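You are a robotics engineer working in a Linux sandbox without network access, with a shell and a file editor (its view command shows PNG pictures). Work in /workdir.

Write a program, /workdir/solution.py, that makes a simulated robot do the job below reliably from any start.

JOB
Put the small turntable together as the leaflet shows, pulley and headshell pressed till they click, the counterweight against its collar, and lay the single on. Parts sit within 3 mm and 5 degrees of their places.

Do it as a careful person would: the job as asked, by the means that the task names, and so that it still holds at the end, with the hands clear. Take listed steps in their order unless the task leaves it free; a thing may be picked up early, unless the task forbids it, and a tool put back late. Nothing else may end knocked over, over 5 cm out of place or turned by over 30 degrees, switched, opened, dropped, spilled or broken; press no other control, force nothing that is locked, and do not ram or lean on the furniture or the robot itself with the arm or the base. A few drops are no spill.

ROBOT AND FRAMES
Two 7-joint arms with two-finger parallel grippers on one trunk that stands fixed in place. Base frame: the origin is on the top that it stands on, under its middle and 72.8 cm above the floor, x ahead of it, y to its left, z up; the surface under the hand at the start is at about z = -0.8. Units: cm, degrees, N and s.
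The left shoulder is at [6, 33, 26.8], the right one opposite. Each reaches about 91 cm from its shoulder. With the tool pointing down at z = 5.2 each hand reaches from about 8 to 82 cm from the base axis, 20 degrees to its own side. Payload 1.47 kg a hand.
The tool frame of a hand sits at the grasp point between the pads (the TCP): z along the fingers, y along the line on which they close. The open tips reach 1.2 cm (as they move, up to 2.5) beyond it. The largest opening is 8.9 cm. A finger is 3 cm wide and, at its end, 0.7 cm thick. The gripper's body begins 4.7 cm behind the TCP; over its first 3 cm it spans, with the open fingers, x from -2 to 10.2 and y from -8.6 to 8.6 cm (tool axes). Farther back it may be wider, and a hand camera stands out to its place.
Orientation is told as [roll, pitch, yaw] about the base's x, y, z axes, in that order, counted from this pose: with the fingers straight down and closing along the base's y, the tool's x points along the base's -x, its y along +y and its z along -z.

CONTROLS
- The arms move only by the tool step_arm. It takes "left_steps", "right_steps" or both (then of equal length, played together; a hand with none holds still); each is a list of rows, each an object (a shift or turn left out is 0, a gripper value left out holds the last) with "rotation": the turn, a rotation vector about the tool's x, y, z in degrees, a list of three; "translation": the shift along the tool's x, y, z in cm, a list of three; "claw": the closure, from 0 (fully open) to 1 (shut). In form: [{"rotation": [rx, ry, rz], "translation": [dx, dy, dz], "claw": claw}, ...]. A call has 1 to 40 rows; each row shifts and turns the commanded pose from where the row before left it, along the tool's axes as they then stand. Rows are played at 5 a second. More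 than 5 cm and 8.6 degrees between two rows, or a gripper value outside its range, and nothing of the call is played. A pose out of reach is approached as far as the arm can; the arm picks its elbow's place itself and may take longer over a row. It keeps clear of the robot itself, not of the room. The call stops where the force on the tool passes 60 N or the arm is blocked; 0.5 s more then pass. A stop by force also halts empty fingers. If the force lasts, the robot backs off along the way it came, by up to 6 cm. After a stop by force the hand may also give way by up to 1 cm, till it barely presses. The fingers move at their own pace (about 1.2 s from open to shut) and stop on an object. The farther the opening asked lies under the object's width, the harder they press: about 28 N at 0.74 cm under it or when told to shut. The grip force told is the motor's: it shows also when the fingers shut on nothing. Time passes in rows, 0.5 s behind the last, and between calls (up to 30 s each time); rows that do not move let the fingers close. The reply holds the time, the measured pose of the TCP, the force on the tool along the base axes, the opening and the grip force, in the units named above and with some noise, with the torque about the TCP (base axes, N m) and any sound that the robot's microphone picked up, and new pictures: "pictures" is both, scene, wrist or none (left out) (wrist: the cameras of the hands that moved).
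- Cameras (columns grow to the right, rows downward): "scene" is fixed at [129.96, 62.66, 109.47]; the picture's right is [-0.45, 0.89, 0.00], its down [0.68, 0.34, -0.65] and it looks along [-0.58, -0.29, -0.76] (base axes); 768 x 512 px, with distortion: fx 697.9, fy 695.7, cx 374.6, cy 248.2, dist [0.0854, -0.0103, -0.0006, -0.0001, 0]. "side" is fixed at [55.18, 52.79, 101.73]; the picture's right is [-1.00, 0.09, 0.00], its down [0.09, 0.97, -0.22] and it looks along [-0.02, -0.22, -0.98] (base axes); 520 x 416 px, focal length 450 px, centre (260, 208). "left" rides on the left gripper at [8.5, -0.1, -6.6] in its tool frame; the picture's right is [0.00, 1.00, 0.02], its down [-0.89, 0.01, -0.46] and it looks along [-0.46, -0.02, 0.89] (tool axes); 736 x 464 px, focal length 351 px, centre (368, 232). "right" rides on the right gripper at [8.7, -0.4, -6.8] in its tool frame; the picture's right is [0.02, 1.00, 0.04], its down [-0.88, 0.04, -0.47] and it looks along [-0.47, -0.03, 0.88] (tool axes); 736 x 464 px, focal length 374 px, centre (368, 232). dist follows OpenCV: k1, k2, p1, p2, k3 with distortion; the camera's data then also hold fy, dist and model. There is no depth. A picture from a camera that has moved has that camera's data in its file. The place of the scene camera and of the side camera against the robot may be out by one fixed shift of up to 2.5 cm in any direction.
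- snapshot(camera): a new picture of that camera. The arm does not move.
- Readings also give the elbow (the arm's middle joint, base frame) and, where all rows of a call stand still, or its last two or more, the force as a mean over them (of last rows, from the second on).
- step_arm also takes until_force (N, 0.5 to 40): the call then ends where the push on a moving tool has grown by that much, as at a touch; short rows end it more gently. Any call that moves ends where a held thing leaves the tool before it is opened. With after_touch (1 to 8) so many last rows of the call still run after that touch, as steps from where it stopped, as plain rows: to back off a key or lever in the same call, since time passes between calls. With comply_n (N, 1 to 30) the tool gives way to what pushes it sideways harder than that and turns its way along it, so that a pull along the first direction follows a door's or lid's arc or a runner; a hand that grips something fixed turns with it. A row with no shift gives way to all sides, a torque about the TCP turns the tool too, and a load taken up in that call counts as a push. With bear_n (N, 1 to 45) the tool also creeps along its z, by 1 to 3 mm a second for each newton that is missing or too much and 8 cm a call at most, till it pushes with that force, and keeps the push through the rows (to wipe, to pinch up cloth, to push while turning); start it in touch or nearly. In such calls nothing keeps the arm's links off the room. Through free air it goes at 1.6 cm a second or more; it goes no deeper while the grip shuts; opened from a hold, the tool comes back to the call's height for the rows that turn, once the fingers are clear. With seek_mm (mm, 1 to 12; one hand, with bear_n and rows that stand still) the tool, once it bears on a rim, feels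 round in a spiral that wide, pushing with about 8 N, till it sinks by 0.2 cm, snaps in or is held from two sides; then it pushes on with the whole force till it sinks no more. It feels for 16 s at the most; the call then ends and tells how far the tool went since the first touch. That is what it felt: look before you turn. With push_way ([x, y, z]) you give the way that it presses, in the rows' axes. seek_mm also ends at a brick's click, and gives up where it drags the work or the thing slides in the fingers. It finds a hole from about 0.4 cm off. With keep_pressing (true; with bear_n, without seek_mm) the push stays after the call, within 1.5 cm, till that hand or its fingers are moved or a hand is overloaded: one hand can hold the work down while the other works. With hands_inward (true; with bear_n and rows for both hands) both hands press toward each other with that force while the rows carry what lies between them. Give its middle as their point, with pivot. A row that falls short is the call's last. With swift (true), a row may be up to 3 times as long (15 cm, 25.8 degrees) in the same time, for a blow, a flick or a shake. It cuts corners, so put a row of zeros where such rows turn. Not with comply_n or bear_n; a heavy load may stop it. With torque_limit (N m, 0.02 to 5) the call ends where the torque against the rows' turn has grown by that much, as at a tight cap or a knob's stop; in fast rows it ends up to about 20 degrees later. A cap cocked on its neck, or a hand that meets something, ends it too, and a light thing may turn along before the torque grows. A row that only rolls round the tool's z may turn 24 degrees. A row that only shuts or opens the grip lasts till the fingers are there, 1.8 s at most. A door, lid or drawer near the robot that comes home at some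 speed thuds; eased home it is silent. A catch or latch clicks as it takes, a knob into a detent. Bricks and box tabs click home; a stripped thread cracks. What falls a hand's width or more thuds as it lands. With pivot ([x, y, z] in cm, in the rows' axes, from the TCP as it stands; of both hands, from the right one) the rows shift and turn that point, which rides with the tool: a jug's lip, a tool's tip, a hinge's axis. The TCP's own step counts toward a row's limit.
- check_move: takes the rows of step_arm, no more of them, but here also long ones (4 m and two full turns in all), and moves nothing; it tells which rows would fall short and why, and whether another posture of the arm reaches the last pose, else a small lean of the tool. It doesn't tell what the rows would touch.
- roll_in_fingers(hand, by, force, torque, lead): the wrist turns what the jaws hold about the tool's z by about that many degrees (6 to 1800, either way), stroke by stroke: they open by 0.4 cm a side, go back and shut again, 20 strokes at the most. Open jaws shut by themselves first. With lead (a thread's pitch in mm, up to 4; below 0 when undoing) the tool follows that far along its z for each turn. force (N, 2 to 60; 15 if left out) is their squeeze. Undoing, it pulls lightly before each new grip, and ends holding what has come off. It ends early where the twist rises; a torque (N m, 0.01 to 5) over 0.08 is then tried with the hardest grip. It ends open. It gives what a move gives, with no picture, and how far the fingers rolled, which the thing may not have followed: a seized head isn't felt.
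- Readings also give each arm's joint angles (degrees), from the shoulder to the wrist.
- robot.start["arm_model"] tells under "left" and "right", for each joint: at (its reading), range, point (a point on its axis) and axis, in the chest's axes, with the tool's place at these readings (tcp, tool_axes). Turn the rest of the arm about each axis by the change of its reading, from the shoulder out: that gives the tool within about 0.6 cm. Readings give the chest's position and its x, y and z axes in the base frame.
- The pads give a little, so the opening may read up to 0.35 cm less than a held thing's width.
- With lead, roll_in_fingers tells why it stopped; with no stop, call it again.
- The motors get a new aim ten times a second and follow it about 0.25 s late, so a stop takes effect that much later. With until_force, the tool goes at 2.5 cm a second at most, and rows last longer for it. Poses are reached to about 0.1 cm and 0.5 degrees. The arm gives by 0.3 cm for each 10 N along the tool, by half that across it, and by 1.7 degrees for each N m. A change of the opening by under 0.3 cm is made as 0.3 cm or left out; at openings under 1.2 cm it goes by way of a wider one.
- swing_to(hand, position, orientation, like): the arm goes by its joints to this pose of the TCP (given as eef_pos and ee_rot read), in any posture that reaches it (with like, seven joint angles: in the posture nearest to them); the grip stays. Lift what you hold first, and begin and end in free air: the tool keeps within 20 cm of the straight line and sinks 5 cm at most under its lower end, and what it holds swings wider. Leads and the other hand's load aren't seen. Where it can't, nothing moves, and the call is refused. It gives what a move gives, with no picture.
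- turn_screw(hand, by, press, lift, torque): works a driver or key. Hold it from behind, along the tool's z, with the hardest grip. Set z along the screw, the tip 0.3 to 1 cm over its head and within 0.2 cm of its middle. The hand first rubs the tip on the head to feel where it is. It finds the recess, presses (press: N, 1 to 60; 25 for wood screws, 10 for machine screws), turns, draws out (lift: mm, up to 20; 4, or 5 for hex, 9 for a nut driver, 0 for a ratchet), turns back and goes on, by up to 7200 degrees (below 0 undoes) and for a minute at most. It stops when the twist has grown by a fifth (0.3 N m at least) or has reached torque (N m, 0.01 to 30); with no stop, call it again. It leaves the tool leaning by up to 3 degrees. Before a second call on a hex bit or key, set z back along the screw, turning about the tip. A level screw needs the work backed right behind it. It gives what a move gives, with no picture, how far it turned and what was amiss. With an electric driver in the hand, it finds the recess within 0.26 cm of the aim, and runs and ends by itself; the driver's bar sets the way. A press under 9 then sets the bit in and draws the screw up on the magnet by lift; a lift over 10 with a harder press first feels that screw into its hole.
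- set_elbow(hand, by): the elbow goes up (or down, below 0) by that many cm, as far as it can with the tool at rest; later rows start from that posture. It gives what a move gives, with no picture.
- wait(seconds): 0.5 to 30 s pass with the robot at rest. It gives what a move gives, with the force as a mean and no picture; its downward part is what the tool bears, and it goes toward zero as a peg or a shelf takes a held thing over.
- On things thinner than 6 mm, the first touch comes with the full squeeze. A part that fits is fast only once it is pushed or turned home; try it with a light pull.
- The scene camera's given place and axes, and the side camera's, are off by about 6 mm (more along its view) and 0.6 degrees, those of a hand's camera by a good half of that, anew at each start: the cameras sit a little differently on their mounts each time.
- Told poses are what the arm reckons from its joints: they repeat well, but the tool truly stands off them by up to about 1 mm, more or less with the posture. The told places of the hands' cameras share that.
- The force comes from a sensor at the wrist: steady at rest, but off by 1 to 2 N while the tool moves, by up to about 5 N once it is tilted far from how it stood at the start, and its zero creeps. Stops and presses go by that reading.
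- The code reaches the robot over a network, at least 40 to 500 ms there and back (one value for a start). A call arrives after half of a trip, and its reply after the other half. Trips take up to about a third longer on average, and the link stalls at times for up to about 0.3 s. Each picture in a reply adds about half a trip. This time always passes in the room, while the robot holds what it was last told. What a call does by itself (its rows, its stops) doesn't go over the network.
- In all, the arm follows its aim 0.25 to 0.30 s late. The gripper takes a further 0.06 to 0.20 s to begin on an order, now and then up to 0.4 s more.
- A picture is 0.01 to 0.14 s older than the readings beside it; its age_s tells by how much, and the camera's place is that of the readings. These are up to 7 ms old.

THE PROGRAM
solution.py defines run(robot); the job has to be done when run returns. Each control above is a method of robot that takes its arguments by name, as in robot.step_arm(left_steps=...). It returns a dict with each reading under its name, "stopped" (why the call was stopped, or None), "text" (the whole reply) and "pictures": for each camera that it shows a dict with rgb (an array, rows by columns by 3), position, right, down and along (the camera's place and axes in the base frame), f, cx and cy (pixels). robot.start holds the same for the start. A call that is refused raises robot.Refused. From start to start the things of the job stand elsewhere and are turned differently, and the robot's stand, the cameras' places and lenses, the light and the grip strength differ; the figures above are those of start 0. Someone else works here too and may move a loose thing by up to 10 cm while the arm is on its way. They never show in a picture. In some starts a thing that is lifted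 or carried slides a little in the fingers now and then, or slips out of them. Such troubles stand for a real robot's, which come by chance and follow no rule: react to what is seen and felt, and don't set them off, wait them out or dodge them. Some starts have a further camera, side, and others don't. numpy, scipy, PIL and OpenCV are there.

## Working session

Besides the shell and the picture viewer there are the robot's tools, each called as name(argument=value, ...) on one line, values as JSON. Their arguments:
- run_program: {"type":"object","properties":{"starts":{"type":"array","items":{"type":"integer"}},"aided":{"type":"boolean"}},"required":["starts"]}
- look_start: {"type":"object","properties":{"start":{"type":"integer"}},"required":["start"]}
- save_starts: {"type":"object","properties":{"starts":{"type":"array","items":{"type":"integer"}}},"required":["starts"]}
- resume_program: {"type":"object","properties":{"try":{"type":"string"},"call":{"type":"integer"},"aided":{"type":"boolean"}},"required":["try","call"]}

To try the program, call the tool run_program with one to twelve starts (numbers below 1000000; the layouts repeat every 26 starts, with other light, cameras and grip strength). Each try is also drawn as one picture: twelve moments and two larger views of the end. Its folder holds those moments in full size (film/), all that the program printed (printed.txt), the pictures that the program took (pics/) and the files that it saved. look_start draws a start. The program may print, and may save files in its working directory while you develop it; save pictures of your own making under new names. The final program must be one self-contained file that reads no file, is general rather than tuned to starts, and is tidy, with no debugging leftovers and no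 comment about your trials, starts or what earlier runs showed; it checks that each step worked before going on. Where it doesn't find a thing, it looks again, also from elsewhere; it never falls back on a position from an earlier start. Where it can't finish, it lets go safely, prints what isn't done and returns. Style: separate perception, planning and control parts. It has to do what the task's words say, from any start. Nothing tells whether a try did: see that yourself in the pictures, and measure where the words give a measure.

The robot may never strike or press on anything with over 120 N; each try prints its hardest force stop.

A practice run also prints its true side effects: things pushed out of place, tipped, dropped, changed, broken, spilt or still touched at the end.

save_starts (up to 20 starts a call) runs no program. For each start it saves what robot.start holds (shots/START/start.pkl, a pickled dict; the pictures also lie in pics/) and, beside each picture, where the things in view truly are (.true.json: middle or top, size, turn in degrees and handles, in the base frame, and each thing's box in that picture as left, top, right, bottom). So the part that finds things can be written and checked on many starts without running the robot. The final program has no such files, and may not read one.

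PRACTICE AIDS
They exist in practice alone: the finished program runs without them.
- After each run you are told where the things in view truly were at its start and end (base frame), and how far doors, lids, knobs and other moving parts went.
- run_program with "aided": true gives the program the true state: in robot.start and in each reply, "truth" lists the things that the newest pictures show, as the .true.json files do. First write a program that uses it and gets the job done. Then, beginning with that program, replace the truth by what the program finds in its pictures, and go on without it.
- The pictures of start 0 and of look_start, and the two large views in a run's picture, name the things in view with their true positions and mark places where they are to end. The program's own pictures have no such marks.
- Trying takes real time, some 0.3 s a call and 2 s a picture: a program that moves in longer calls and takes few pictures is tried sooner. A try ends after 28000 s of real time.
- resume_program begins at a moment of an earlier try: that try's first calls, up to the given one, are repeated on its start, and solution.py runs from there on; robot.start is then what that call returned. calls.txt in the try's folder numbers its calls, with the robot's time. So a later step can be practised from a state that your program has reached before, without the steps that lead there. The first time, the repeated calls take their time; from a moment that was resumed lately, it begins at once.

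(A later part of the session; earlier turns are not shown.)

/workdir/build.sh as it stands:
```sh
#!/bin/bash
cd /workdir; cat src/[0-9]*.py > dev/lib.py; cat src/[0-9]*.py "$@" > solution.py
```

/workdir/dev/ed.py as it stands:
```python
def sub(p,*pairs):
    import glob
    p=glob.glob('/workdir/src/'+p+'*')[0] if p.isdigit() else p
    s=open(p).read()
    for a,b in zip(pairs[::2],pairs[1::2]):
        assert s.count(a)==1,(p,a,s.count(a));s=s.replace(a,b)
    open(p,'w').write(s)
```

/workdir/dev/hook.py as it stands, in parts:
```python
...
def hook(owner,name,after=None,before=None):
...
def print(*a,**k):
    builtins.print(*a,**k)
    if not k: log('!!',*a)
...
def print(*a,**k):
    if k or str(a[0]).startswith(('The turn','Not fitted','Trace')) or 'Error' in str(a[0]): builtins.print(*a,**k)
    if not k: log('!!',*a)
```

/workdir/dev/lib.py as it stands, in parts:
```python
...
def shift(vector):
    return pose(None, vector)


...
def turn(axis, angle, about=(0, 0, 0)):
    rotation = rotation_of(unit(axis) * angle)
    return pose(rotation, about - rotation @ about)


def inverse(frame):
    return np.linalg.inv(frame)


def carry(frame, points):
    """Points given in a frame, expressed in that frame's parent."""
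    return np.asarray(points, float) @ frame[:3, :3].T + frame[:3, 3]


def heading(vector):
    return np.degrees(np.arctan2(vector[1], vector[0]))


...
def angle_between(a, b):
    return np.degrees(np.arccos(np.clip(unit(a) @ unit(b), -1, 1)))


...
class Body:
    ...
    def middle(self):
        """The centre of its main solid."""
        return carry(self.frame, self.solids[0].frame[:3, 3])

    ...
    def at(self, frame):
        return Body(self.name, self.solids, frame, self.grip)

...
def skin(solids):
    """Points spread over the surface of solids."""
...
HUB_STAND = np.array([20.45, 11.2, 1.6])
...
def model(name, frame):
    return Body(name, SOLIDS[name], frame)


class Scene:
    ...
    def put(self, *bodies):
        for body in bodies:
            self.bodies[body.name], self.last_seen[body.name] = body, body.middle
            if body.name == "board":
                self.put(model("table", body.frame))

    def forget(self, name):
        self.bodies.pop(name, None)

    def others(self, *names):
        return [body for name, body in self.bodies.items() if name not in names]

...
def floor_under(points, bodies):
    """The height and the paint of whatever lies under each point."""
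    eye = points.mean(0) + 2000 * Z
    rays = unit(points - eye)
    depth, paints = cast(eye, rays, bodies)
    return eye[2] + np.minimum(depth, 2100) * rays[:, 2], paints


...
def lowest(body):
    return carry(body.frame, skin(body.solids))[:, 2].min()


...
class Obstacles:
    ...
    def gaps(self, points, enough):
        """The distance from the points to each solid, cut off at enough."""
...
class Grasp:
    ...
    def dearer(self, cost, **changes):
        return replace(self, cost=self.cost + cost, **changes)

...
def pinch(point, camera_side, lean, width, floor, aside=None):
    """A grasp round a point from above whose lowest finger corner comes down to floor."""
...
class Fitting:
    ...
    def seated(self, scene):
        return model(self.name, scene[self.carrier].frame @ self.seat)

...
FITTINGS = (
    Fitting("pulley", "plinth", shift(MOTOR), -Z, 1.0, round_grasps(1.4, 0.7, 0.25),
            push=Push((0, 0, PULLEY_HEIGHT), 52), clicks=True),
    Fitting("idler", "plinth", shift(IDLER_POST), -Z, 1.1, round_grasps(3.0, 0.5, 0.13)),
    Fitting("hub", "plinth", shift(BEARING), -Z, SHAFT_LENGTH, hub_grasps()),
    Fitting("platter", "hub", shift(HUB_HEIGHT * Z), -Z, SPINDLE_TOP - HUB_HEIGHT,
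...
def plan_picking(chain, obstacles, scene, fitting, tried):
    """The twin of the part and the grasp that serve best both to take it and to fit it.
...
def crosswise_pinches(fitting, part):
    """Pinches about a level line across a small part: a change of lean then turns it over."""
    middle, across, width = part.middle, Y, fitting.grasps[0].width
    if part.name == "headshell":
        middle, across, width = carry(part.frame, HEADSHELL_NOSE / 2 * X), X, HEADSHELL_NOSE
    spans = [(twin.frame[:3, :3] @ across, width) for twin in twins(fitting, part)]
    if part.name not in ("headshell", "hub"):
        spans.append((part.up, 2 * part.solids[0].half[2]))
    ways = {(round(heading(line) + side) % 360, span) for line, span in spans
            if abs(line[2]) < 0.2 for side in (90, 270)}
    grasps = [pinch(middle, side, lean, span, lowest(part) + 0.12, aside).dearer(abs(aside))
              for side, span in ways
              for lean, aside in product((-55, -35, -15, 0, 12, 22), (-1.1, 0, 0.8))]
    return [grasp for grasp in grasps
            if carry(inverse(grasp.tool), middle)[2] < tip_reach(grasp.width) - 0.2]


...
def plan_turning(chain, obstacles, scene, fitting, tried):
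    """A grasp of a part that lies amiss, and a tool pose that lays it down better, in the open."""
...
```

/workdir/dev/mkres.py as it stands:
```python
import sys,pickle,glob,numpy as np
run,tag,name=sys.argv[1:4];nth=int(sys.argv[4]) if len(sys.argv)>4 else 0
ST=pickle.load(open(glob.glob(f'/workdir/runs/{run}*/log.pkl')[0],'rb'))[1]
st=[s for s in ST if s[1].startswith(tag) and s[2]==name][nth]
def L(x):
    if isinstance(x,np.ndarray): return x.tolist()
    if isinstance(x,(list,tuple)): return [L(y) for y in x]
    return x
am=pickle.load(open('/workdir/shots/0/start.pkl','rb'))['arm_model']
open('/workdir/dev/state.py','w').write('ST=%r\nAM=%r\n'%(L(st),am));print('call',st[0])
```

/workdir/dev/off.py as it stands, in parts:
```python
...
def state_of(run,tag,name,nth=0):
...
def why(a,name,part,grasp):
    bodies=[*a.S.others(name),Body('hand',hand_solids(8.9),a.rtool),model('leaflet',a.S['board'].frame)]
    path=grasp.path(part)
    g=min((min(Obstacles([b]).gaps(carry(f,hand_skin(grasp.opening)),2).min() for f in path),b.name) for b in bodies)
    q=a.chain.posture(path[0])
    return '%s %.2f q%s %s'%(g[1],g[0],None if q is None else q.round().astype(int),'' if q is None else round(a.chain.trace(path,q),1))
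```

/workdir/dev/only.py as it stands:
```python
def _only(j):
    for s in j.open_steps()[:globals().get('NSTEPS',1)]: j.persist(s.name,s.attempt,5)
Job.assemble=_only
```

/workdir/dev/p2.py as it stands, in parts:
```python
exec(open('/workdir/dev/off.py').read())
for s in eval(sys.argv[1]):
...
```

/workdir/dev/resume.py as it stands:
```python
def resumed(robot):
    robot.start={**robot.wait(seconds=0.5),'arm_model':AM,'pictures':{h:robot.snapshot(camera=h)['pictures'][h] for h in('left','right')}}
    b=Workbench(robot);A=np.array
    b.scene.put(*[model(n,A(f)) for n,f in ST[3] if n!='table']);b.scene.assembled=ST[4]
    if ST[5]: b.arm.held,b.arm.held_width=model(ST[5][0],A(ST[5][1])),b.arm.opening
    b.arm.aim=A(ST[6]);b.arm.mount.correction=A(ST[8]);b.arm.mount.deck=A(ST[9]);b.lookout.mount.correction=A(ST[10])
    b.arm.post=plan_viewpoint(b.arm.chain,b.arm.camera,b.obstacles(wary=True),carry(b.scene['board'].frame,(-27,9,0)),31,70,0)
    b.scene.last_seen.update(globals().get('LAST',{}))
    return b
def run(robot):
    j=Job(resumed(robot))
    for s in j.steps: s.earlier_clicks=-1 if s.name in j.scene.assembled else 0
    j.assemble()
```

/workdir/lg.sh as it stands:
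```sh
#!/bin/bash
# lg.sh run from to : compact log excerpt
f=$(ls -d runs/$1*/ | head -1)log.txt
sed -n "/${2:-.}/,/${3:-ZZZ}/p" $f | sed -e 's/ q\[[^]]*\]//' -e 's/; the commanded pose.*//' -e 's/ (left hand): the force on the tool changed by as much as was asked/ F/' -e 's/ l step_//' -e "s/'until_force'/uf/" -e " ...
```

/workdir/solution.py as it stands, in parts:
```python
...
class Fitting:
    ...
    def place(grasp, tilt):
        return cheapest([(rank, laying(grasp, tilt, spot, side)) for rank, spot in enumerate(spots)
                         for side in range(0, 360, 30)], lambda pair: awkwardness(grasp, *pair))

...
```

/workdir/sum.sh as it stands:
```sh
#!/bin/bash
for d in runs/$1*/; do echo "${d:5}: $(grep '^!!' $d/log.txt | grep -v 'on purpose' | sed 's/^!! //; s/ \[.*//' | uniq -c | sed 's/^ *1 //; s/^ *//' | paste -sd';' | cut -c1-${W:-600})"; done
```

```bash
cd /workdir && cat > /tmp/e.py <<'E'
exec(open('/workdir/dev/ed.py').read())
sub('47','''    grasps = [pinch(middle, side, lean, span, lowest(part) + 0.12, aside).dearer(abs(aside))
              for side, span in ways
''','''    floors = {max(lowest(part) + 0.12, middle[2] - depth) for depth in (1.1, 3)}
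    grasps = [pinch(middle, side, lean, span, floor, aside).dearer(abs(aside))
              for (side, span), floor in product(ways, floors)
''')
E
python3 /tmp/e.py; cat src/[0-9]*.py > dev/lib.py; cat > /tmp/mc3.py <<'E'
exec(open('/workdir/dev/off.py').read())
import collections
rng=np.random.default_rng(int(sys.argv[1]));N=int(sys.argv[2]);name='hub'
f=[x for x in FITTINGS if x.name==name][0]
A=[]
for r in('069_start502','069_start516','069_start511','065_start481'):
    a=state_of(r,'take',name,0);a.V=None;a.home=a.S[name].middle;A.append(a)
if sys.argv[1]=='1':
  for r in('069_start502','069_start516'):
    a=state_of(r,'take',name,1);a.V=None;pl=plan_turning(a.chain,a.obst(name),a.S,f,[]);print(r,pl and (why(a,name,a.S[name],pl[0]),angle_between((pl[1]@inverse(pl[0].tool))[:3,2],Z)))
res=collections.Counter();n=0
while n<N:
    k=rng.integers(len(A));a=A[k];B=a.S['board'].frame
    kind=int(rng.choice([35,90,138]))
    s=min(rng.exponential(0.15),0.8);spot=a.home+s*(f.seated(a.S).middle-a.home)+rng.normal(size=3)*3.2
    a.S.forget(name);z=floor_under(np.array([spot]),a.S.others())[0][0]
    p=model(name,turn(Z,rng.uniform(0,360))@turn(X,kind));p=p.at(shift((*(spot-p.middle)[:2],z-lowest(p)))@p.frame)
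    a.S.put(p);O=a.obst(name);h=z-B[2,3]
    if O.gaps(carry(shift(.1*Z)@p.frame,skin(p.solids)),1).min()<0.02 or not (abs(h)<.1 or abs(h-4.2)<.3 or abs(h+.9)<.1): continue
    n+=1;t=time.time()
    pl=plan_picking(a.chain,O,a.S,f,[]);r='pick'
    if not pl:
        pl=plan_turning(a.chain,O,a.S,f,[]);r='none' if not pl else 'turn' if angle_between((pl[1]@inverse(pl[0].tool))[:3,2],Z)<max(kind-35,50) else 'move'
    res[kind,r]+=1
    if r=='none': print(kind,p.middle.round(1),round(heading(p.up)),(carry(inverse(B),p.middle)-HUB_STAND).round(1),flush=True)
print(sorted(res.items()))
E
(timeout 560 python3 /tmp/mc3.py 1 40 > /tmp/o1 2>&1 &  timeout 560 python3 /tmp/mc3.py 2 40 > /tmp/o2 2>&1; wait); cat /tmp/o1 /tmp/o2
```

```text
069_start502 ('table 0.43 q[-1 49  0 80 36 34 66] 0.0', np.float64(8.000019886581521))
069_start516 ('table 0.43 q[-6 48  0 82 39 36 57] 0.0', np.float64(8.002987647336798))
90 [82.7 18.5  3.1] 4 [ 5.  -4.2  1. ]
[((35, 'pick'), 13), ((35, 'turn'), 1), ((90, 'none'), 1), ((90, 'pick'), 3), ((90, 'turn'), 7), ((138, 'turn'), 15)]
90 [82.6 28.6  2.4] -2 [ 8.5 -4.8  1. ]
90 [80.2 16.5  3. ] 22 [ 0.7 -5.6  1. ]
90 [74.8 26.3  2.4] 42 [ 0.5 -6.6  1. ]
[((35, 'pick'), 12), ((35, 'turn'), 1), ((90, 'none'), 3), ((90, 'pick'), 3), ((90, 'turn'), 10), ((138, 'turn'), 11)]
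```

```bash
cd /workdir; cat > res.sh <<'E'
#!/bin/bash
cd /workdir; python3 dev/mkres.py $1 "attempt 1" "$2"; echo "LAST={'$2':np.array([$3,$4,10.])}" >> dev/state.py; ./build.sh dev/dbg.py dev/state.py dev/resume.py dev/only.py dev/hook.py
E
chmod +x res.sh; ./res.sh 069_start516 hub 79 31.5
```

```text
call 106
```

resume_program(try="069_start516", call=106, aided=true)

```text
start 516: the program ran to its end; ended at 305 s after 67 calls; force stops 0; side effects: none; picture: runs/070_start516/film.png
truly, at the start (base frame, cm): turntable plinth middle [54.8, 14.5, 4.9], turned 175.0 degrees; idler wheel middle [45.7, 36.8, -0.4], turned 74.0 degrees; platter hub middle [79.3, 31.7, 2.6], turned 46.0 degrees; teal platter middle [31.9, 16.1, 2.7], turned -83.0 degrees; tone arm middle [20.2, 21.6, 4.1], turned 177.0 degrees; counterweight middle [46.0, 30.3, 1.2], turned 177.0 degrees; centre adaptor middle [72.4, 26.2, 0.7], turned 71.0 degrees; vinyl single middle [81.8, 13.1, 2.6], turned -3.0 degrees; motor pulley middle [58.2, 28.3, 0.7], turned -75.0 degrees; headshell middle [38.9, 29.3, 1.1], turned 160.0 degrees; leaflet middle [54.5, -12.5, 12.4], turned 176.0 degrees; red work board middle [56.3, 18.4, 2.3], turned 177.0 degrees
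truly, at the end (base frame, cm): turntable plinth middle [54.8, 14.5, 4.9], turned 175.0 degrees; idler wheel middle [61.9, 16.3, 6.4], turned 10.0 degrees; platter hub middle [58.3, 14.1, 6.8], turned -157.0 degrees; teal platter middle [31.9, 16.1, 2.7], turned -83.0 degrees; tone arm middle [20.2, 21.6, 4.1], turned 177.0 degrees; counterweight middle [46.0, 30.2, 1.2], turned 177.0 degrees; centre adaptor middle [72.4, 26.2, 0.7], turned 71.0 degrees; vinyl single middle [81.8, 13.1, 2.6], turned -3.0 degrees; motor pulley middle [63.8, 17.4, 6.3], turned -46.0 degrees; headshell middle [38.9, 29.3, 1.1], turned 160.0 degrees; red work board middle [56.3, 18.4, 2.3], turned 177.0 degrees; leaflet middle [54.5, -12.5, 12.4], turned 176.0 degrees
```

```bash
cd /workdir && ./sum.sh 070; grep "~ hub\|^-- \|^sits" runs/070*/log.txt | cut -c1-90; ./res.sh 069_start511 counterweight 42.6 31
```

```text
070_start516/: 
sits: False [-3.94 28.11] 
-- take hub @13
-- turn_over hub @13
  ~ hub [78.7, 34.3, 1.7] -> [78.7, 34.3, 5.6] 6.0 90
  ~ hub [78.7, 34.3, 5.6] -> [70.3, 32.3, 4.9] -52.0 49
  ~ hub [70.4, 32.3, 5.0] -> [67.8, 31.3, 4.8] -72.0 36
  ~ hub [67.8, 31.4, 4.8] -> [61.0, 29.3, 4.8] -124.0 8
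  ~ hub [61.0, 29.3, 4.8] -> [61.1, 29.3, 2.6] -124.0 8
  ~ hub [61.1, 29.3, 2.6] -> [60.9, 27.6, 2.3] -129.0 35
  ~ hub [61.0, 27.6, 2.3] -> [61.0, 27.6, 6.3] -130.0 35
-- offer hub @56
  ~ hub [61.0, 27.6, 6.3] -> [57.4, 14.5, 18.1] -157.0 1
-- measure hub @59 held [ 0.8 -0.   0.9]
  ~ hub [57.6, 14.5, 18.1] -> [58.2, 14.2, 9.1] -157.0 0
-- measure hub @61 held [0.78 0.01 0.91]
  ~ hub [58.2, 14.2, 9.1] -> [58.2, 14.2, 8.4] -157.0 0
-- push_home hub @62
  ~ hub [58.3, 14.2, 8.4] -> [58.3, 14.1, 6.8] -157.0 0
-- let_go hub @64
sits: True [0.13 0.07] 
call 225
```

resume_program(try="069_start511", call=225, aided=true)

```text
start 511: the program ran to its end; ended at 518 s after 70 calls; force stops 0; side effects: none; picture: runs/071_start511/film.png
truly, at the start (base frame, cm): turntable plinth middle [55.4, 18.5, 4.8], turned -171.0 degrees; idler wheel middle [53.5, 34.2, 0.4], turned 136.0 degrees; platter hub middle [80.5, 34.5, 2.5], turned 8.0 degrees; teal platter middle [30.3, 15.3, 2.6], turned 86.0 degrees; tone arm middle [18.0, 19.4, 4.0], turned -176.0 degrees; counterweight middle [42.6, 31.1, 1.1], turned -176.0 degrees; centre adaptor middle [68.5, 33.3, 0.6], turned -84.0 degrees; vinyl single middle [80.2, 18.4, 2.5], turned 10.0 degrees; motor pulley middle [47.0, 30.0, 0.6], turned -177.0 degrees; headshell middle [33.3, 31.1, 1.0], turned -47.0 degrees; leaflet middle [47.8, -10.9, 12.3], turned -178.0 degrees; red work board middle [54.2, 20.6, 2.3], turned -176.0 degrees
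truly, at the end (base frame, cm): turntable plinth middle [55.3, 18.4, 4.8], turned -171.0 degrees; idler wheel middle [61.8, 21.9, 6.3], turned 173.0 degrees; platter hub middle [58.8, 19.0, 6.7], turned 21.0 degrees; teal platter middle [58.8, 19.0, 7.7], turned 84.0 degrees; tone arm middle [46.3, 14.8, 8.2], turned -171.0 degrees; counterweight middle [47.2, 8.5, 9.1], turned 9.0 degrees; centre adaptor middle [68.5, 33.3, 0.6], turned -84.0 degrees; vinyl single middle [80.2, 18.4, 2.5], turned 10.0 degrees; motor pulley middle [63.4, 23.5, 6.2], turned 108.0 degrees; headshell middle [33.3, 31.1, 1.0], turned -47.0 degrees; leaflet middle [47.8, -10.9, 12.3], turned -178.0 degrees; red work board middle [54.2, 20.6, 2.3], turned -176.0 degrees
```

```bash
cd /workdir && ./sum.sh 071; grep "^-- turn\|^sits" runs/071*/log.txt | cut -c1-90; ./res.sh 069_start508 counterweight 48 31
```

```text
071_start511/: 
sits: False [-19.82   8.46] 
-- turn_over counterweight @14
sits: True [0.01 0.01] 
call 333
```

resume_program(try="069_start508", call=333, aided=true)

```text
start 508: the program ran to its end; ended at 898 s after 93 calls; force stops 0; side effects: none; picture: runs/072_start508/film.png
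truly, at the start (base frame, cm): turntable plinth middle [55.7, 13.3, 5.1], turned 174.0 degrees; idler wheel middle [58.4, 32.2, 0.7], turned 49.0 degrees; platter hub middle [76.5, 29.3, 2.8], turned 117.0 degrees; teal platter middle [33.4, 17.5, 2.9], turned 118.0 degrees; tone arm middle [22.0, 23.5, 4.3], turned 174.0 degrees; counterweight middle [48.1, 31.1, 1.4], turned 174.0 degrees; centre adaptor middle [66.5, 29.3, 0.9], turned -128.0 degrees; vinyl single middle [83.2, 12.6, 2.8], turned -179.0 degrees; motor pulley middle [53.1, 29.4, 0.9], turned 69.0 degrees; headshell middle [39.3, 29.9, 1.3], turned 86.0 degrees; leaflet middle [49.6, -13.2, 12.6], turned -178.0 degrees; red work board middle [57.9, 18.9, 2.6], turned 174.0 degrees
truly, at the end (base frame, cm): turntable plinth middle [55.5, 13.5, 5.1], turned 174.0 degrees; idler wheel middle [62.6, 15.2, 6.6], turned 71.0 degrees; platter hub middle [59.0, 13.2, 7.0], turned 132.0 degrees; teal platter middle [59.0, 13.2, 8.0], turned -124.0 degrees; tone arm middle [45.8, 12.2, 8.5], turned 174.0 degrees; counterweight middle [15.0, 31.4, 0.5], turned 171.0 degrees; centre adaptor middle [66.3, 29.4, 0.9], turned -128.0 degrees; vinyl single middle [83.0, 12.7, 2.8], turned -179.0 degrees; motor pulley middle [64.6, 16.3, 6.5], turned 125.0 degrees; headshell middle [36.0, 28.9, 1.3], turned 138.0 degrees; leaflet middle [49.6, -13.2, 12.6], turned -178.0 degrees; red work board middle [57.7, 19.0, 2.6], turned 174.0 degrees
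```

```bash
cd /workdir; ./sum.sh 072; grep "^-- turn\|^sits\|~ counterw\|stopped" runs/072*/log.txt | cut -c1-110 | head -30; ./build.sh
```

```text
072_start508/: counterweight: the fingers missed it;counterweight: the arm fell short;counterweight: there is no way to grasp it;counterweight: the fingers missed it;counterweight: the arm fell short
  ~ counterweight [13.8, 31.6, 0.5] -> [15.0, 31.4, 0.5] 171.0 90
sits: False [-22.39  33.86] 
-- turn_over counterweight @29
sits: False [-22.38  33.89] 
sits: False [-22.4   33.89] 
-- turn_over counterweight @74
```

```bash
cd /workdir && W=170 ./lg.sh 072 "turn_over" "attempt 2" | grep -v "best_fit\|track_part" | head -22; sed -n '/^def crosswise_pinches/,/^def tube_pinches/p' solution.py; awk 'length>100' solution.py | wc -l; python3 - <<'E'
import ast,re
src=open('/workdir/solution.py').read();t=ast.parse(src);names=set()
for n in ast.walk(t):
    if isinstance(n,(ast.FunctionDef,ast.ClassDef)): names.add(n.name)
    elif isinstance(n,ast.Name) and isinstance(n.ctx,ast.Store): names.add(n.id)
    elif isinstance(n,ast.alias): names.add(n.asname or n.name)
print([n for n in names if len(re.findall(r'\b'+re.escape(n)+r'\b',src))<2 and not n.startswith('__')])
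E
```

```text
-- turn_over counterweight @29
  #30 780.1 1  p[38.05,35.66,20.14] r[-14.5,-3.8,-109.5] F[-0.5,-0.7,-0.8] w4.01 
  #31 783.8 14  p[17.57,31.72,8.19] r[0.1,-32.1,171.0] F[-1.7,-0.6,-1.2] w4.01 
  #33 786.0 1  p[17.58,31.72,8.21] r[0.1,-31.9,171.1] F[-1.4,-0.8,-0.9] w2.79 
  ~ cookery book [-22.2, 42.5, -12.0] -> [-22.8, 39.6, -12.5] 86.0 0
  #34 787.5 3  p[16.78,31.31,5.35] r[0.1,-32.0,170.3] F[-1.5,-0.8,-0.8] w2.79 left hand out of reach, approached as far as the arm can: row 3 (row 3: the arm would meet t
  ~ cookery book [-22.8, 39.6, -12.5] -> [-22.2, 42.5, -12.0] 86.0 0
  ~ cookery book [-22.2, 42.5, -12.0] -> [-22.8, 39.6, -12.5] 86.0 0
  ~ cookery book [-22.8, 39.6, -12.5] -> [-22.2, 42.5, -12.0] 86.0 0
  ~ cookery book [-22.2, 42.5, -12.0] -> [-22.8, 39.6, -12.5] 86.0 0
  #36 789.3 1  p[16.79,31.31,5.37] r[0.1,-31.9,170.3] F[-1.4,-0.8,-0.7] w2.79 
  ~ cookery book [-22.8, 39.6, -12.5] -> [-22.2, 42.5, -12.0] 86.0 0
  ~ cookery book [-22.2, 42.5, -12.0] -> [-22.8, 39.6, -12.5] 86.0 0
  #37 790.4 1  p[16.76,31.31,5.28] r[0.1,-31.9,170.4] F[-1.5,-0.8,-0.9] w2.79 left hand out of reach, approached as far as the arm can: row 1 (row 1: the arm would meet t
  ~ cookery book [-22.8, 39.6, -12.5] -> [-22.2, 42.5, -12.0] 86.0 0
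  ~ cookery book [-22.2, 42.5, -12.0] -> [-22.8, 39.6, -12.5] 86.0 0
  #38 791.6 1  p[16.76,31.31,5.28] r[0.1,-31.9,170.4] F[-1.5,-0.6,-0.6] w2.79 left hand out of reach, approached as far as the arm can: row 1 (row 1: the arm would meet t
  ~ cookery book [-22.8, 39.6, -12.5] -> [-22.2, 42.5, -12.0] 86.0 0
  ~ cookery book [-22.2, 42.5, -12.0] -> [-22.8, 39.6, -12.5] 86.0 0
  #39 792.8 1  p[16.76,31.31,5.28] r[0.1,-31.9,170.4] F[-1.4,-0.5,-0.9] w2.79 left hand out of reach, approached as far as the arm can: row 1 (row 1: the arm would meet t
  ~ cookery book [-22.8, 39.6, -12.5] -> [-22.2, 42.5, -12.0] 86.0 0
  ~ cookery book [-22.2, 42.5, -12.0] -> [-22.8, 39.6, -12.5] 86.0 0
def crosswise_pinches(fitting, part):
    """Pinches about a level line across a small part: a change of lean then turns it over."""
    middle, across, width = part.middle, Y, fitting.grasps[0].width
    if part.name == "headshell":
        middle, across, width = carry(part.frame, HEADSHELL_NOSE / 2 * X), X, HEADSHELL_NOSE
    spans = [(twin.frame[:3, :3] @ across, width) for twin in twins(fitting, part)]
    if part.name not in ("headshell", "hub"):
        spans.append((part.up, 2 * part.solids[0].half[2]))
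    ways = {(round(heading(line) + side) % 360, span) for line, span in spans
            if abs(line[2]) < 0.2 for side in (90, 270)}
    floors = {max(lowest(part) + 0.12, middle[2] - depth) for depth in (1.1, 3)}
    grasps = [pinch(middle, side, lean, span, floor, aside).dearer(abs(aside))
              for (side, span), floor in product(ways, floors)
              for lean, aside in product((-55, -35, -15, 0, 12, 22), (-1.1, 0, 0.8))]
    return [grasp for grasp in grasps
            if carry(inverse(grasp.tool), middle)[2] < tip_reach(grasp.width) - 0.2]


def with_displaced(grasps, part):
    """The grasps, and the same rolled round a part that lies on its rim, else higher up on it."""
    moves = []
    if part.is_round and abs(part.up[2]) < 0.9:
        moves = [turn(part.up, roll, part.middle) for roll in (-40, -20, 20, 40)]
    elif part.is_round and part.solids[0].half[2] > 0.6:
        moves = [shift(0.55 * Z)]
    return [*grasps, *(grasp.dearer(2, tool=move @ grasp.tool)
                       for grasp, move in product(grasps, moves))]


def tube_pinches(part):
0
['run']
```

```bash
cd /workdir && cat > /tmp/e.py <<'E'
exec(open('/workdir/dev/ed.py').read())
sub('47','''across a small part: a change of lean then turns it over."""
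''','''across a small part: a change of lean then turns it over.

    Those on a wheel's two faces serve only to fetch it out of a tight place.
    """
''')
E
python3 /tmp/e.py; ./build.sh && python3 -c "import solution" && cp solution.py dev/solution_073.py && rm -rf dev/src_073 && cp -r src dev/src_073
```

```text
(no output)
```

run_program(starts=[547,548,550,551,553,554,556,557,559,560,562,563])

```text
start 547: the program ran to its end; ended at 640 s after 319 calls; force stops 0; side effects: none; picture: runs/073_start547/film.png
truly, at the start (base frame, cm): turntable plinth middle [54.4, 13.3, 5.2], turned -170.0 degrees; idler wheel middle [26.5, 29.2, 0.8], turned 129.0 degrees; platter hub middle [78.4, 32.4, 2.9], turned 0.0 degrees; teal platter middle [30.1, 14.4, 3.0], turned 53.0 degrees; tone arm middle [18.1, 19.2, 4.4], turned 180.0 degrees; counterweight middle [43.5, 29.3, 1.5], turned 180.0 degrees; centre adaptor middle [56.2, 29.6, 1.0], turned 62.0 degrees; vinyl single middle [80.1, 14.1, 2.9], turned 169.0 degrees; motor pulley middle [47.6, 31.4, 1.0], turned -2.0 degrees; headshell middle [33.1, 28.2, 1.4], turned 24.0 degrees; leaflet middle [50.4, -13.3, 12.7], turned 171.0 degrees; red work board middle [54.3, 18.0, 2.7], turned 180.0 degrees
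truly, at the end (base frame, cm): turntable plinth middle [54.5, 13.3, 5.2], turned -170.0 degrees; idler wheel middle [60.8, 16.9, 6.7], turned -159.0 degrees; platter hub middle [57.9, 13.9, 7.1], turned 21.0 degrees; teal platter middle [57.9, 13.9, 8.1], turned 102.0 degrees; tone arm middle [45.5, 9.4, 8.6], turned -170.0 degrees; counterweight middle [46.6, 3.1, 9.5], turned -170.0 degrees; centre adaptor middle [57.9, 13.9, 9.3], turned 37.0 degrees; vinyl single middle [57.9, 14.0, 8.7], turned 123.0 degrees; motor pulley middle [62.4, 18.5, 6.6], turned 36.0 degrees; headshell middle [43.2, 18.5, 9.4], turned -170.0 degrees; red work board middle [54.4, 18.0, 2.7], turned 180.0 degrees; leaflet middle [50.4, -13.3, 12.7], turned 171.0 degrees
The turntable is put together.

start 548: the program ran to its end; ended at 577 s after 344 calls; force stops 0; side effects: none; picture: runs/073_start548/film.png
truly, at the start (base frame, cm): turntable plinth middle [53.5, 18.2, 5.3], turned -163.0 degrees; idler wheel middle [55.8, 37.2, 0.9], turned 162.0 degrees; platter hub middle [79.5, 38.2, 3.0], turned 153.0 degrees; teal platter middle [29.2, 18.1, 3.1], turned 101.0 degrees; tone arm middle [17.0, 22.3, 4.5], turned -177.0 degrees; counterweight middle [41.7, 33.7, 1.6], turned -177.0 degrees; centre adaptor middle [71.5, 39.6, 0.8], turned 79.0 degrees; vinyl single middle [79.1, 20.5, 3.0], turned 15.0 degrees; motor pulley middle [47.7, 36.2, 1.1], turned -124.0 degrees; headshell middle [31.2, 31.7, 1.5], turned -88.0 degrees; leaflet middle [53.8, -4.3, 12.8], turned -178.0 degrees; red work board middle [53.2, 23.1, 2.8], turned -177.0 degrees
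truly, at the end (base frame, cm): turntable plinth middle [53.5, 18.2, 5.3], turned -163.0 degrees; idler wheel middle [59.4, 22.5, 6.8], turned -151.0 degrees; platter hub middle [56.9, 19.2, 7.2], turned -174.0 degrees; teal platter middle [56.9, 19.2, 8.2], turned 156.0 degrees; tone arm middle [45.1, 13.3, 8.7], turned -163.0 degrees; counterweight middle [47.0, 7.2, 9.6], turned -163.0 degrees; centre adaptor middle [56.9, 19.3, 9.4], turned 120.0 degrees; vinyl single middle [56.9, 19.3, 8.8], turned -48.0 degrees; motor pulley middle [60.8, 24.3, 6.7], turned -76.0 degrees; headshell middle [41.6, 22.0, 9.5], turned -163.0 degrees; red work board middle [53.2, 23.1, 2.8], turned -177.0 degrees; leaflet middle [53.8, -4.3, 12.8], turned -178.0 degrees
The turntable is put together.

start 550: the program ran to its end; ended at 618 s after 348 calls; force stops 0; side effects: none; picture: runs/073_start550/film.png
truly, at the start (base frame, cm): turntable plinth middle [56.7, 17.8, 5.4], turned -169.0 degrees; idler wheel middle [74.4, 38.0, 1.0], turned 31.0 degrees; platter hub middle [81.9, 37.3, 3.1], turned 143.0 degrees; teal platter middle [34.4, 15.8, 3.2], turned 117.0 degrees; tone arm middle [21.9, 19.2, 4.6], turned -173.0 degrees; counterweight middle [45.9, 32.3, 1.7], turned -173.0 degrees; centre adaptor middle [67.9, 35.2, 1.2], turned -29.0 degrees; vinyl single middle [84.1, 21.4, 3.1], turned 29.0 degrees; motor pulley middle [61.0, 37.3, 1.2], turned -143.0 degrees; headshell middle [37.5, 32.7, 1.6], turned 55.0 degrees; leaflet middle [62.3, -9.3, 12.9], turned -167.0 degrees; red work board middle [58.0, 22.4, 2.9], turned -173.0 degrees
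truly, at the end (base frame, cm): turntable plinth middle [56.7, 17.8, 5.4], turned -169.0 degrees; idler wheel middle [63.0, 21.5, 6.9], turned 97.0 degrees; platter hub middle [60.1, 18.4, 7.3], turned 165.0 degrees; teal platter middle [60.1, 18.4, 8.3], turned 118.0 degrees; tone arm middle [47.8, 13.9, 8.8], turned -169.0 degrees; counterweight middle [49.0, 7.6, 9.7], turned -169.0 degrees; centre adaptor middle [60.1, 18.5, 9.5], turned -42.0 degrees; vinyl single middle [60.1, 18.6, 8.9], turned -30.0 degrees; motor pulley middle [64.6, 23.1, 6.8], turned -24.0 degrees; headshell middle [45.4, 22.9, 9.6], turned -169.0 degrees; red work board middle [58.0, 22.4, 2.9], turned -173.0 degrees; leaflet middle [62.3, -9.3, 12.9], turned -167.0 degrees
pulley: it lies the other way round
The turntable is put together.

start 551: the program ran to its end; ended at 562 s after 313 calls; force stops 0; side effects: none; picture: runs/073_start551/film.png
truly, at the start (base frame, cm): turntable plinth middle [58.5, 12.6, 5.4], turned 172.0 degrees; idler wheel middle [60.6, 29.6, 1.0], turned 97.0 degrees; platter hub middle [83.4, 32.3, 3.1], turned 179.0 degrees; teal platter middle [35.5, 12.8, 3.2], turned 128.0 degrees; tone arm middle [23.3, 17.1, 4.6], turned -178.0 degrees; counterweight middle [48.2, 28.3, 1.7], turned -178.0 degrees; centre adaptor middle [69.2, 29.0, 1.2], turned 153.0 degrees; vinyl single middle [85.5, 14.7, 3.1], turned 2.0 degrees; motor pulley middle [57.4, 28.1, 1.2], turned -134.0 degrees; headshell middle [39.1, 30.3, 1.6], turned 84.0 degrees; leaflet middle [62.4, -15.7, 12.9], turned -172.0 degrees; red work board middle [59.5, 17.5, 2.9], turned -178.0 degrees
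truly, at the end (base frame, cm): turntable plinth middle [58.4, 12.7, 5.4], turned 172.0 degrees; idler wheel middle [65.6, 14.1, 6.9], turned 121.0 degrees; platter hub middle [61.9, 12.2, 7.3], turned -142.0 degrees; teal platter middle [61.9, 12.1, 8.3], turned 114.0 degrees; tone arm middle [48.7, 11.8, 8.8], turned 172.0 degrees; counterweight middle [47.8, 5.5, 9.7], turned 172.0 degrees; centre adaptor middle [61.8, 12.2, 9.5], turned 133.0 degrees; vinyl single middle [61.8, 12.3, 8.9], turned -19.0 degrees; motor pulley middle [67.6, 15.1, 6.8], turned -133.0 degrees; headshell middle [49.4, 21.2, 9.6], turned 172.0 degrees; red work board middle [59.5, 17.5, 2.9], turned -178.0 degrees; leaflet middle [62.4, -15.7, 12.9], turned -172.0 degrees
The turntable is put together.

start 553: the program ran to its end; ended at 591 s after 320 calls; force stops 0; side effects: none; picture: runs/073_start553/film.png
truly, at the start (base frame, cm): turntable plinth middle [56.4, 17.7, 4.9], turned 178.0 degrees; idler wheel middle [57.1, 37.2, 0.1], turned 81.0 degrees; platter hub middle [64.0, 31.5, 2.6], turned -123.0 degrees; teal platter middle [33.6, 18.0, 2.7], turned -138.0 degrees; tone arm middle [21.7, 23.0, 4.1], turned 179.0 degrees; counterweight middle [47.1, 32.8, 1.2], turned 179.0 degrees; centre adaptor middle [85.4, 37.2, 0.3], turned -103.0 degrees; vinyl single middle [83.6, 17.4, 2.6], turned 14.0 degrees; motor pulley middle [50.3, 31.9, 0.7], turned 150.0 degrees; headshell middle [38.1, 31.4, 1.1], turned 115.0 degrees; leaflet middle [44.0, -9.8, 12.4], turned -176.0 degrees; red work board middle [57.9, 21.5, 2.4], turned 179.0 degrees
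truly, at the end (base frame, cm): turntable plinth middle [56.4, 17.7, 4.9], turned 178.0 degrees; idler wheel middle [63.4, 19.8, 6.4], turned 33.0 degrees; platter hub middle [59.9, 17.5, 6.8], turned -164.0 degrees; teal platter middle [59.9, 17.6, 7.8], turned -149.0 degrees; tone arm middle [46.9, 15.8, 8.3], turned 178.0 degrees; counterweight middle [46.6, 9.4, 9.2], turned 178.0 degrees; centre adaptor middle [59.9, 17.5, 9.0], turned 166.0 degrees; vinyl single middle [59.9, 17.5, 8.4], turned 13.0 degrees; motor pulley middle [65.3, 21.1, 6.3], turned -173.0 degrees; headshell middle [46.5, 25.1, 9.1], turned 178.0 degrees; red work board middle [57.9, 21.5, 2.4], turned 179.0 degrees; leaflet middle [44.0, -9.8, 12.4], turned -176.0 degrees
truly, parts that move: white player clock key slides from 0 (shut) to 3 (open) mm: -0 at the start, -0 to -0 on the way, -0 at the end; clock reset key slides from 0 (shut) to 3 (open) mm: -0 at the start, -0 to -0 on the way, -0 at the end
The turntable is put together.

start 554: the program ran to its end; ended at 593 s after 342 calls; force stops 0; side effects: none; picture: runs/073_start554/film.png
truly, at the start (base frame, cm): turntable plinth middle [57.3, 9.9, 5.4], turned -170.0 degrees; idler wheel middle [33.1, 24.1, 1.0], turned -85.0 degrees; platter hub middle [78.0, 25.5, 3.1], turned 168.0 degrees; teal platter middle [34.2, 11.4, 3.2], turned -95.0 degrees; tone arm middle [22.7, 17.3, 4.5], turned 175.0 degrees; counterweight middle [48.0, 27.3, 1.6], turned 103.0 degrees; centre adaptor middle [55.3, 25.5, 1.2], turned -75.0 degrees; vinyl single middle [84.0, 6.7, 3.0], turned 1.0 degrees; motor pulley middle [53.5, 31.4, 0.3], turned 143.0 degrees; headshell middle [39.0, 27.1, 1.5],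 turned 143.0 degrees; leaflet middle [56.1, -18.8, 12.8], turned 176.0 degrees; red work board middle [58.6, 12.9, 2.8], turned 175.0 degrees
truly, at the end (base frame, cm): turntable plinth middle [57.3, 9.9, 5.4], turned -171.0 degrees; idler wheel middle [63.7, 13.5, 6.9], turned -29.0 degrees; platter hub middle [60.8, 10.5, 7.3], turned -114.0 degrees; teal platter middle [60.8, 10.5, 8.3], turned -97.0 degrees; tone arm middle [48.3, 6.2, 8.7], turned -171.0 degrees; counterweight middle [49.3, -0.2, 9.6], turned -171.0 degrees; centre adaptor middle [60.8, 10.5, 9.5], turned -83.0 degrees; vinyl single middle [60.7, 10.5, 8.8], turned -50.0 degrees; motor pulley middle [65.4, 15.0, 6.8], turned -168.0 degrees; headshell middle [46.2, 15.3, 9.5], turned -171.0 degrees; red work board middle [58.7, 12.9, 2.8], turned 175.0 degrees; leaflet middle [56.1, -18.8, 12.8], turned 176.0 degrees
The turntable is put together.

start 556: the program ran to its end; ended at 701 s after 353 calls; force stops 0; side effects: none; picture: runs/073_start556/film.png
truly, at the start (base frame, cm): turntable plinth middle [55.6, 16.9, 4.9], turned -166.0 degrees; idler wheel middle [73.8, 26.5, 0.5], turned -40.0 degrees; platter hub middle [82.1, 31.3, 2.6], turned -56.0 degrees; teal platter middle [32.7, 13.3, 2.7], turned -133.0 degrees; tone arm middle [20.3, 16.9, 4.1], turned -174.0 degrees; counterweight middle [44.4, 29.5, 1.2], turned -174.0 degrees; centre adaptor middle [69.8, 32.2, 0.7], turned 167.0 degrees; vinyl single middle [82.4, 18.1, 2.6], turned -8.0 degrees; motor pulley middle [50.0, 29.1, 0.7], turned -20.0 degrees; headshell middle [36.6, 28.0, 1.1], turned -154.0 degrees; leaflet middle [50.9, -13.9, 12.4], turned 176.0 degrees; red work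 board middle [56.4, 19.4, 2.4], turned -174.0 degrees
truly, at the end (base frame, cm): turntable plinth middle [55.4, 16.8, 4.9], turned -165.0 degrees; idler wheel middle [61.6, 20.9, 6.4], turned 19.0 degrees; platter hub middle [58.8, 17.7, 6.8], turned -48.0 degrees; teal platter middle [58.8, 17.7, 7.8], turned -131.0 degrees; tone arm middle [46.8, 12.3, 8.3], turned -166.0 degrees; counterweight middle [48.4, 6.1, 9.2], turned -166.0 degrees; centre adaptor middle [58.8, 17.7, 9.0], turned 154.0 degrees; vinyl single middle [58.8, 17.8, 8.4], turned -62.0 degrees; motor pulley middle [63.0, 22.6, 6.3], turned 92.0 degrees; headshell middle [43.9, 21.1, 9.1], turned -166.0 degrees; leaflet middle [50.9, -13.9, 12.4], turned 176.0 degrees; red work board middle [56.4, 19.4, 2.4], turned -174.0 degrees
hub: it does not sit
tone arm: it slipped out of the fingers
The turntable is put together.

start 557: the program ran to its end; ended at 521 s after 309 calls; force stops 0; side effects: none; picture: runs/073_start557/film.png
truly, at the start (base frame, cm): turntable plinth middle [54.2, 10.8, 5.5], turned 177.0 degrees; idler wheel middle [54.6, 33.7, 0.2], turned 145.0 degrees; platter hub middle [85.7, 26.4, 3.2], turned -175.0 degrees; teal platter middle [30.8, 13.2, 3.3], turned -76.0 degrees; tone arm middle [19.2, 19.0, 4.6], turned 175.0 degrees; counterweight middle [45.2, 27.1, 1.7], turned 175.0 degrees; centre adaptor middle [63.0, 26.1, 1.3], turned -25.0 degrees; vinyl single middle [80.6, 9.2, 3.1], turned 157.0 degrees; motor pulley middle [59.2, 25.9, 1.3], turned 37.0 degrees; headshell middle [36.2, 30.1, 1.6], turned -82.0 degrees; leaflet middle [43.8, -14.6, 12.9], turned 169.0 degrees; red work board middle [55.2, 15.1, 2.9],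 turned 175.0 degrees
truly, at the end (base frame, cm): turntable plinth middle [54.2, 10.7, 5.5], turned 178.0 degrees; idler wheel middle [61.2, 12.9, 7.0], turned 115.0 degrees; platter hub middle [57.7, 10.6, 7.4], turned -149.0 degrees; teal platter middle [57.7, 10.6, 8.4], turned -80.0 degrees; tone arm middle [44.6, 9.0, 8.8], turned 178.0 degrees; counterweight middle [44.4, 2.6, 9.7], turned 178.0 degrees; centre adaptor middle [57.7, 10.6, 9.6], turned -30.0 degrees; vinyl single middle [57.7, 10.7, 8.9], turned 111.0 degrees; headshell middle [44.2, 18.3, 9.6], turned 178.0 degrees; red work board middle [55.2, 15.0, 2.9], turned 175.0 degrees; leaflet middle [43.8, -14.6, 12.9], turned 169.0 degrees
truly, parts that move: white player clock key slides from 0 (shut) to 3 (open) mm: -0 at the start, -0 to -0 on the way, -0 at the end; clock reset key slides from 0 (shut) to 3 (open) mm: -0 at the start, -0 to -0 on the way, -0 at the end; black player clock key slides from 0 (shut) to 3 (open) mm: -0 at the start, -0 to -0 on the way, -0 at the end
The turntable is put together.

start 559: the program ran to its end; ended at 574 s after 330 calls; force stops 0; side effects: none; picture: runs/073_start559/film.png
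truly, at the start (base frame, cm): turntable plinth middle [57.1, 8.5, 5.3], turned -172.0 degrees; idler wheel middle [74.7, 17.1, 0.9], turned 76.0 degrees; platter hub middle [82.5, 22.4, 3.0], turned -32.0 degrees; teal platter middle [32.2, 12.1, 3.1], turned 144.0 degrees; tone arm middle [20.7, 18.0, 4.5], turned 175.0 degrees; counterweight middle [46.8, 25.8, 1.6], turned 175.0 degrees; centre adaptor middle [68.1, 23.3, 1.1], turned -118.0 degrees; vinyl single middle [82.1, 7.6, 3.0], turned -161.0 degrees; motor pulley middle [48.5, 22.6, 1.1], turned -101.0 degrees; headshell middle [37.6, 28.3, 1.5], turned -1.0 degrees; leaflet middle [45.7, -17.6, 12.8], turned 164.0 degrees; red work board middle [56.6, 13.7, 2.8], turned 175.0 degrees
truly, at the end (base frame, cm): turntable plinth middle [57.2, 8.5, 5.3], turned -172.0 degrees; idler wheel middle [63.7, 11.8, 6.8], turned 143.0 degrees; platter hub middle [60.6, 9.0, 7.2], turned 11.0 degrees; teal platter middle [60.6, 9.0, 8.2], turned 148.0 degrees; tone arm middle [48.1, 5.0, 8.7], turned -172.0 degrees; counterweight middle [48.9, -1.3, 9.6], turned -172.0 degrees; centre adaptor middle [60.6, 9.0, 9.4], turned 152.0 degrees; vinyl single middle [60.7, 9.0, 8.8], turned 156.0 degrees; motor pulley middle [65.4, 13.3, 6.7], turned 8.0 degrees; headshell middle [46.1, 14.2, 9.5], turned -172.0 degrees; red work board middle [56.6, 13.7, 2.8], turned 175.0 degrees; leaflet middle [45.7, -17.6, 12.8], turned 164.0 degrees
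The turntable is put together.

start 560: the program ran to its end; ended at 544 s after 304 calls; force stops 0; side effects: none; picture: runs/073_start560/film.png
truly, at the start (base frame, cm): turntable plinth middle [55.7, 13.3, 5.1], turned 174.0 degrees; idler wheel middle [58.4, 32.2, 0.7], turned 49.0 degrees; platter hub middle [75.8, 31.4, 2.8], turned 102.0 degrees; teal platter middle [33.4, 17.5, 2.9], turned 118.0 degrees; tone arm middle [22.0, 23.5, 4.3], turned 174.0 degrees; counterweight middle [48.1, 31.1, 1.4], turned 174.0 degrees; centre adaptor middle [66.5, 29.3, 0.9], turned -128.0 degrees; vinyl single middle [83.2, 12.6, 2.8], turned -179.0 degrees; motor pulley middle [53.1, 29.4, 0.9], turned 69.0 degrees; headshell middle [39.3, 29.9, 1.3], turned 86.0 degrees; leaflet middle [49.6, -13.2, 12.6], turned -178.0 degrees; red work board middle [57.9, 18.9, 2.6], turned 174.0 degrees
truly, at the end (base frame, cm): turntable plinth middle [55.7, 13.4, 5.1], turned 174.0 degrees; idler wheel middle [62.8, 15.2, 6.6], turned 72.0 degrees; platter hub middle [59.2, 13.1, 7.0], turned 162.0 degrees; teal platter middle [59.2, 13.1, 8.0], turned 114.0 degrees; tone arm middle [46.0, 12.1, 8.5], turned 174.0 degrees; counterweight middle [45.4, 5.8, 9.4], turned 174.0 degrees; centre adaptor middle [59.2, 13.1, 9.2], turned -144.0 degrees; vinyl single middle [59.2, 13.0, 8.6], turned 130.0 degrees; motor pulley middle [64.8, 16.3, 6.5], turned 94.0 degrees; headshell middle [46.2, 21.5, 9.3], turned 174.0 degrees; red work board middle [57.9, 19.0, 2.6], turned 174.0 degrees; leaflet middle [49.6, -13.2, 12.6], turned -178.0 degrees
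The turntable is put together.

start 562: the program ran to its end; ended at 633 s after 287 calls; force stops 0; side effects: none; picture: runs/073_start562/film.png
truly, at the start (base frame, cm): turntable plinth middle [51.4, 13.7, 5.3], turned -179.0 degrees; idler wheel middle [71.7, 29.1, 0.9], turned -98.0 degrees; platter hub middle [85.7, 25.4, 3.0], turned -131.0 degrees; teal platter middle [28.5, 13.9, 3.1], turned 113.0 degrees; tone arm middle [16.9, 19.5, 4.5], turned 176.0 degrees; counterweight middle [42.8, 28.0, 1.6], turned 176.0 degrees; centre adaptor middle [63.0, 27.9, 1.1], turned 19.0 degrees; vinyl single middle [78.4, 10.6, 3.0], turned -18.0 degrees; motor pulley middle [45.7, 32.7, 0.2], turned 175.0 degrees; headshell middle [33.0, 29.5, 1.5], turned -118.0 degrees; leaflet middle [46.4, -14.6, 12.8], turned -175.0 degrees; red work board middle [52.9, 16.1, 2.8], turned 176.0 degrees
truly, at the end (base frame, cm): turntable plinth middle [51.4, 13.7, 5.3], turned -179.0 degrees; idler wheel middle [71.7, 29.1, 0.9], turned -98.0 degrees; platter hub middle [85.7, 25.4, 3.0], turned -131.0 degrees; teal platter middle [28.5, 13.9, 3.1], turned 113.0 degrees; tone arm middle [16.9, 19.5, 4.5], turned 176.0 degrees; counterweight middle [42.8, 28.0, 1.6], turned 176.0 degrees; centre adaptor middle [63.0, 27.9, 1.1], turned 19.0 degrees; vinyl single middle [78.4, 10.6, 3.0], turned -18.0 degrees; motor pulley middle [74.2, 16.3, 1.1], turned 43.0 degrees; headshell middle [33.0, 29.5, 1.5], turned -118.0 degrees; red work board middle [52.9, 16.1, 2.8], turned 176.0 degrees; leaflet middle [46.4, -14.6, 12.8], turned -175.0 degrees
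truly, parts that move: black player clock key slides from 0 (shut) to 3 (open) mm: -0 at the start, -0 to -0 on the way, -0 at the end
pulley: it is not where it was
pulley: it is not to be seen
pulley: it is not to be seen
pulley: it is not to be seen
pulley: it is not to be seen
pulley: it is not to be seen
pulley: it is not to be seen
pulley: it is not to be seen
pulley: it is not to be seen
Not fitted: pulley, idler, hub, platter, tone arm, counterweight, headshell, adaptor, single.

start 563: the program ran to its end; ended at 552 s after 314 calls; force stops 0; side effects: none; picture: runs/073_start563/film.png
truly, at the start (base frame, cm): turntable plinth middle [55.4, 18.5, 4.8], turned -171.0 degrees; idler wheel middle [53.5, 34.2, 0.4], turned 136.0 degrees; platter hub middle [80.5, 34.5, 2.5], turned 8.0 degrees; teal platter middle [30.3, 15.3, 2.6], turned 86.0 degrees; tone arm middle [18.0, 19.4, 4.0], turned -176.0 degrees; counterweight middle [42.6, 31.1, 1.1], turned -176.0 degrees; centre adaptor middle [68.5, 33.3, 0.6], turned -84.0 degrees; vinyl single middle [80.2, 18.4, 2.5], turned 10.0 degrees; motor pulley middle [47.0, 30.0, 0.6], turned -177.0 degrees; headshell middle [33.3, 31.1, 1.0], turned -47.0 degrees; leaflet middle [47.8, -10.9, 12.3], turned -178.0 degrees; red work board middle [54.2, 20.6, 2.3], turned -176.0 degrees
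truly, at the end (base frame, cm): turntable plinth middle [55.4, 18.5, 4.8], turned -171.0 degrees; idler wheel middle [61.9, 21.9, 6.3], turned 180.0 degrees; platter hub middle [58.9, 19.0, 6.7], turned 39.0 degrees; teal platter middle [58.9, 19.0, 7.7], turned 93.0 degrees; tone arm middle [46.4, 14.8, 8.2], turned -171.0 degrees; counterweight middle [47.4, 8.5, 9.1], turned -171.0 degrees; centre adaptor middle [58.9, 19.0, 8.9], turned -143.0 degrees; vinyl single middle [58.9, 19.1, 8.3], turned -37.0 degrees; motor pulley middle [63.5, 23.5, 6.2], turned 126.0 degrees; headshell middle [44.2, 23.8, 9.0], turned -171.0 degrees; red work board middle [54.2, 20.6, 2.3], turned -176.0 degrees; leaflet middle [47.8, -10.9, 12.3], turned -178.0 degrees
The turntable is put together.
```

```bash
cd /workdir; sed -n '18,36p' runs/073_start562/calls.txt | cut -c1-140; ls runs/073_start562/pics/*.png | xargs -n1 basename | head -32 | tr '\n' ' '
```

```text
18 30.2 s step_arm
19 30.4 s snapshot
20 32.8 s step_arm
21 33.1 s snapshot
22 35.2 s step_arm
23 35.5 s snapshot
24 66.6 s swing_to
25 66.9 s snapshot
26 71.1 s step_arm
27 73.3 s step_arm
28 73.6 s snapshot
29 75.1 s step_arm
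30 77.2 s step_arm
31 77.4 s snapshot
32 78.6 s step_arm
33 81.4 s step_arm
34 83.2 s step_arm
35 84.5 s step_arm
36 86.7 s step_arm
000_left.png 000_right.png 000_scene.png 000_side.png 001_scene.png 002_left.png 003_side.png 009_left.png 011_left.png 013_left.png 016_left.png 021_left.png 023_left.png 026_left.png 028_left.png 032_right.png 036_left.png 039_left.png 063_left.png 068_left.png 071_left.png 075_left.png 079_left.png 082_right.png 087_left.png 089_left.png 092_left.png 095_left.png 097_left.png 099_left.png 101_left.png 104_left.png xargs: basename: terminated by signal 13
```

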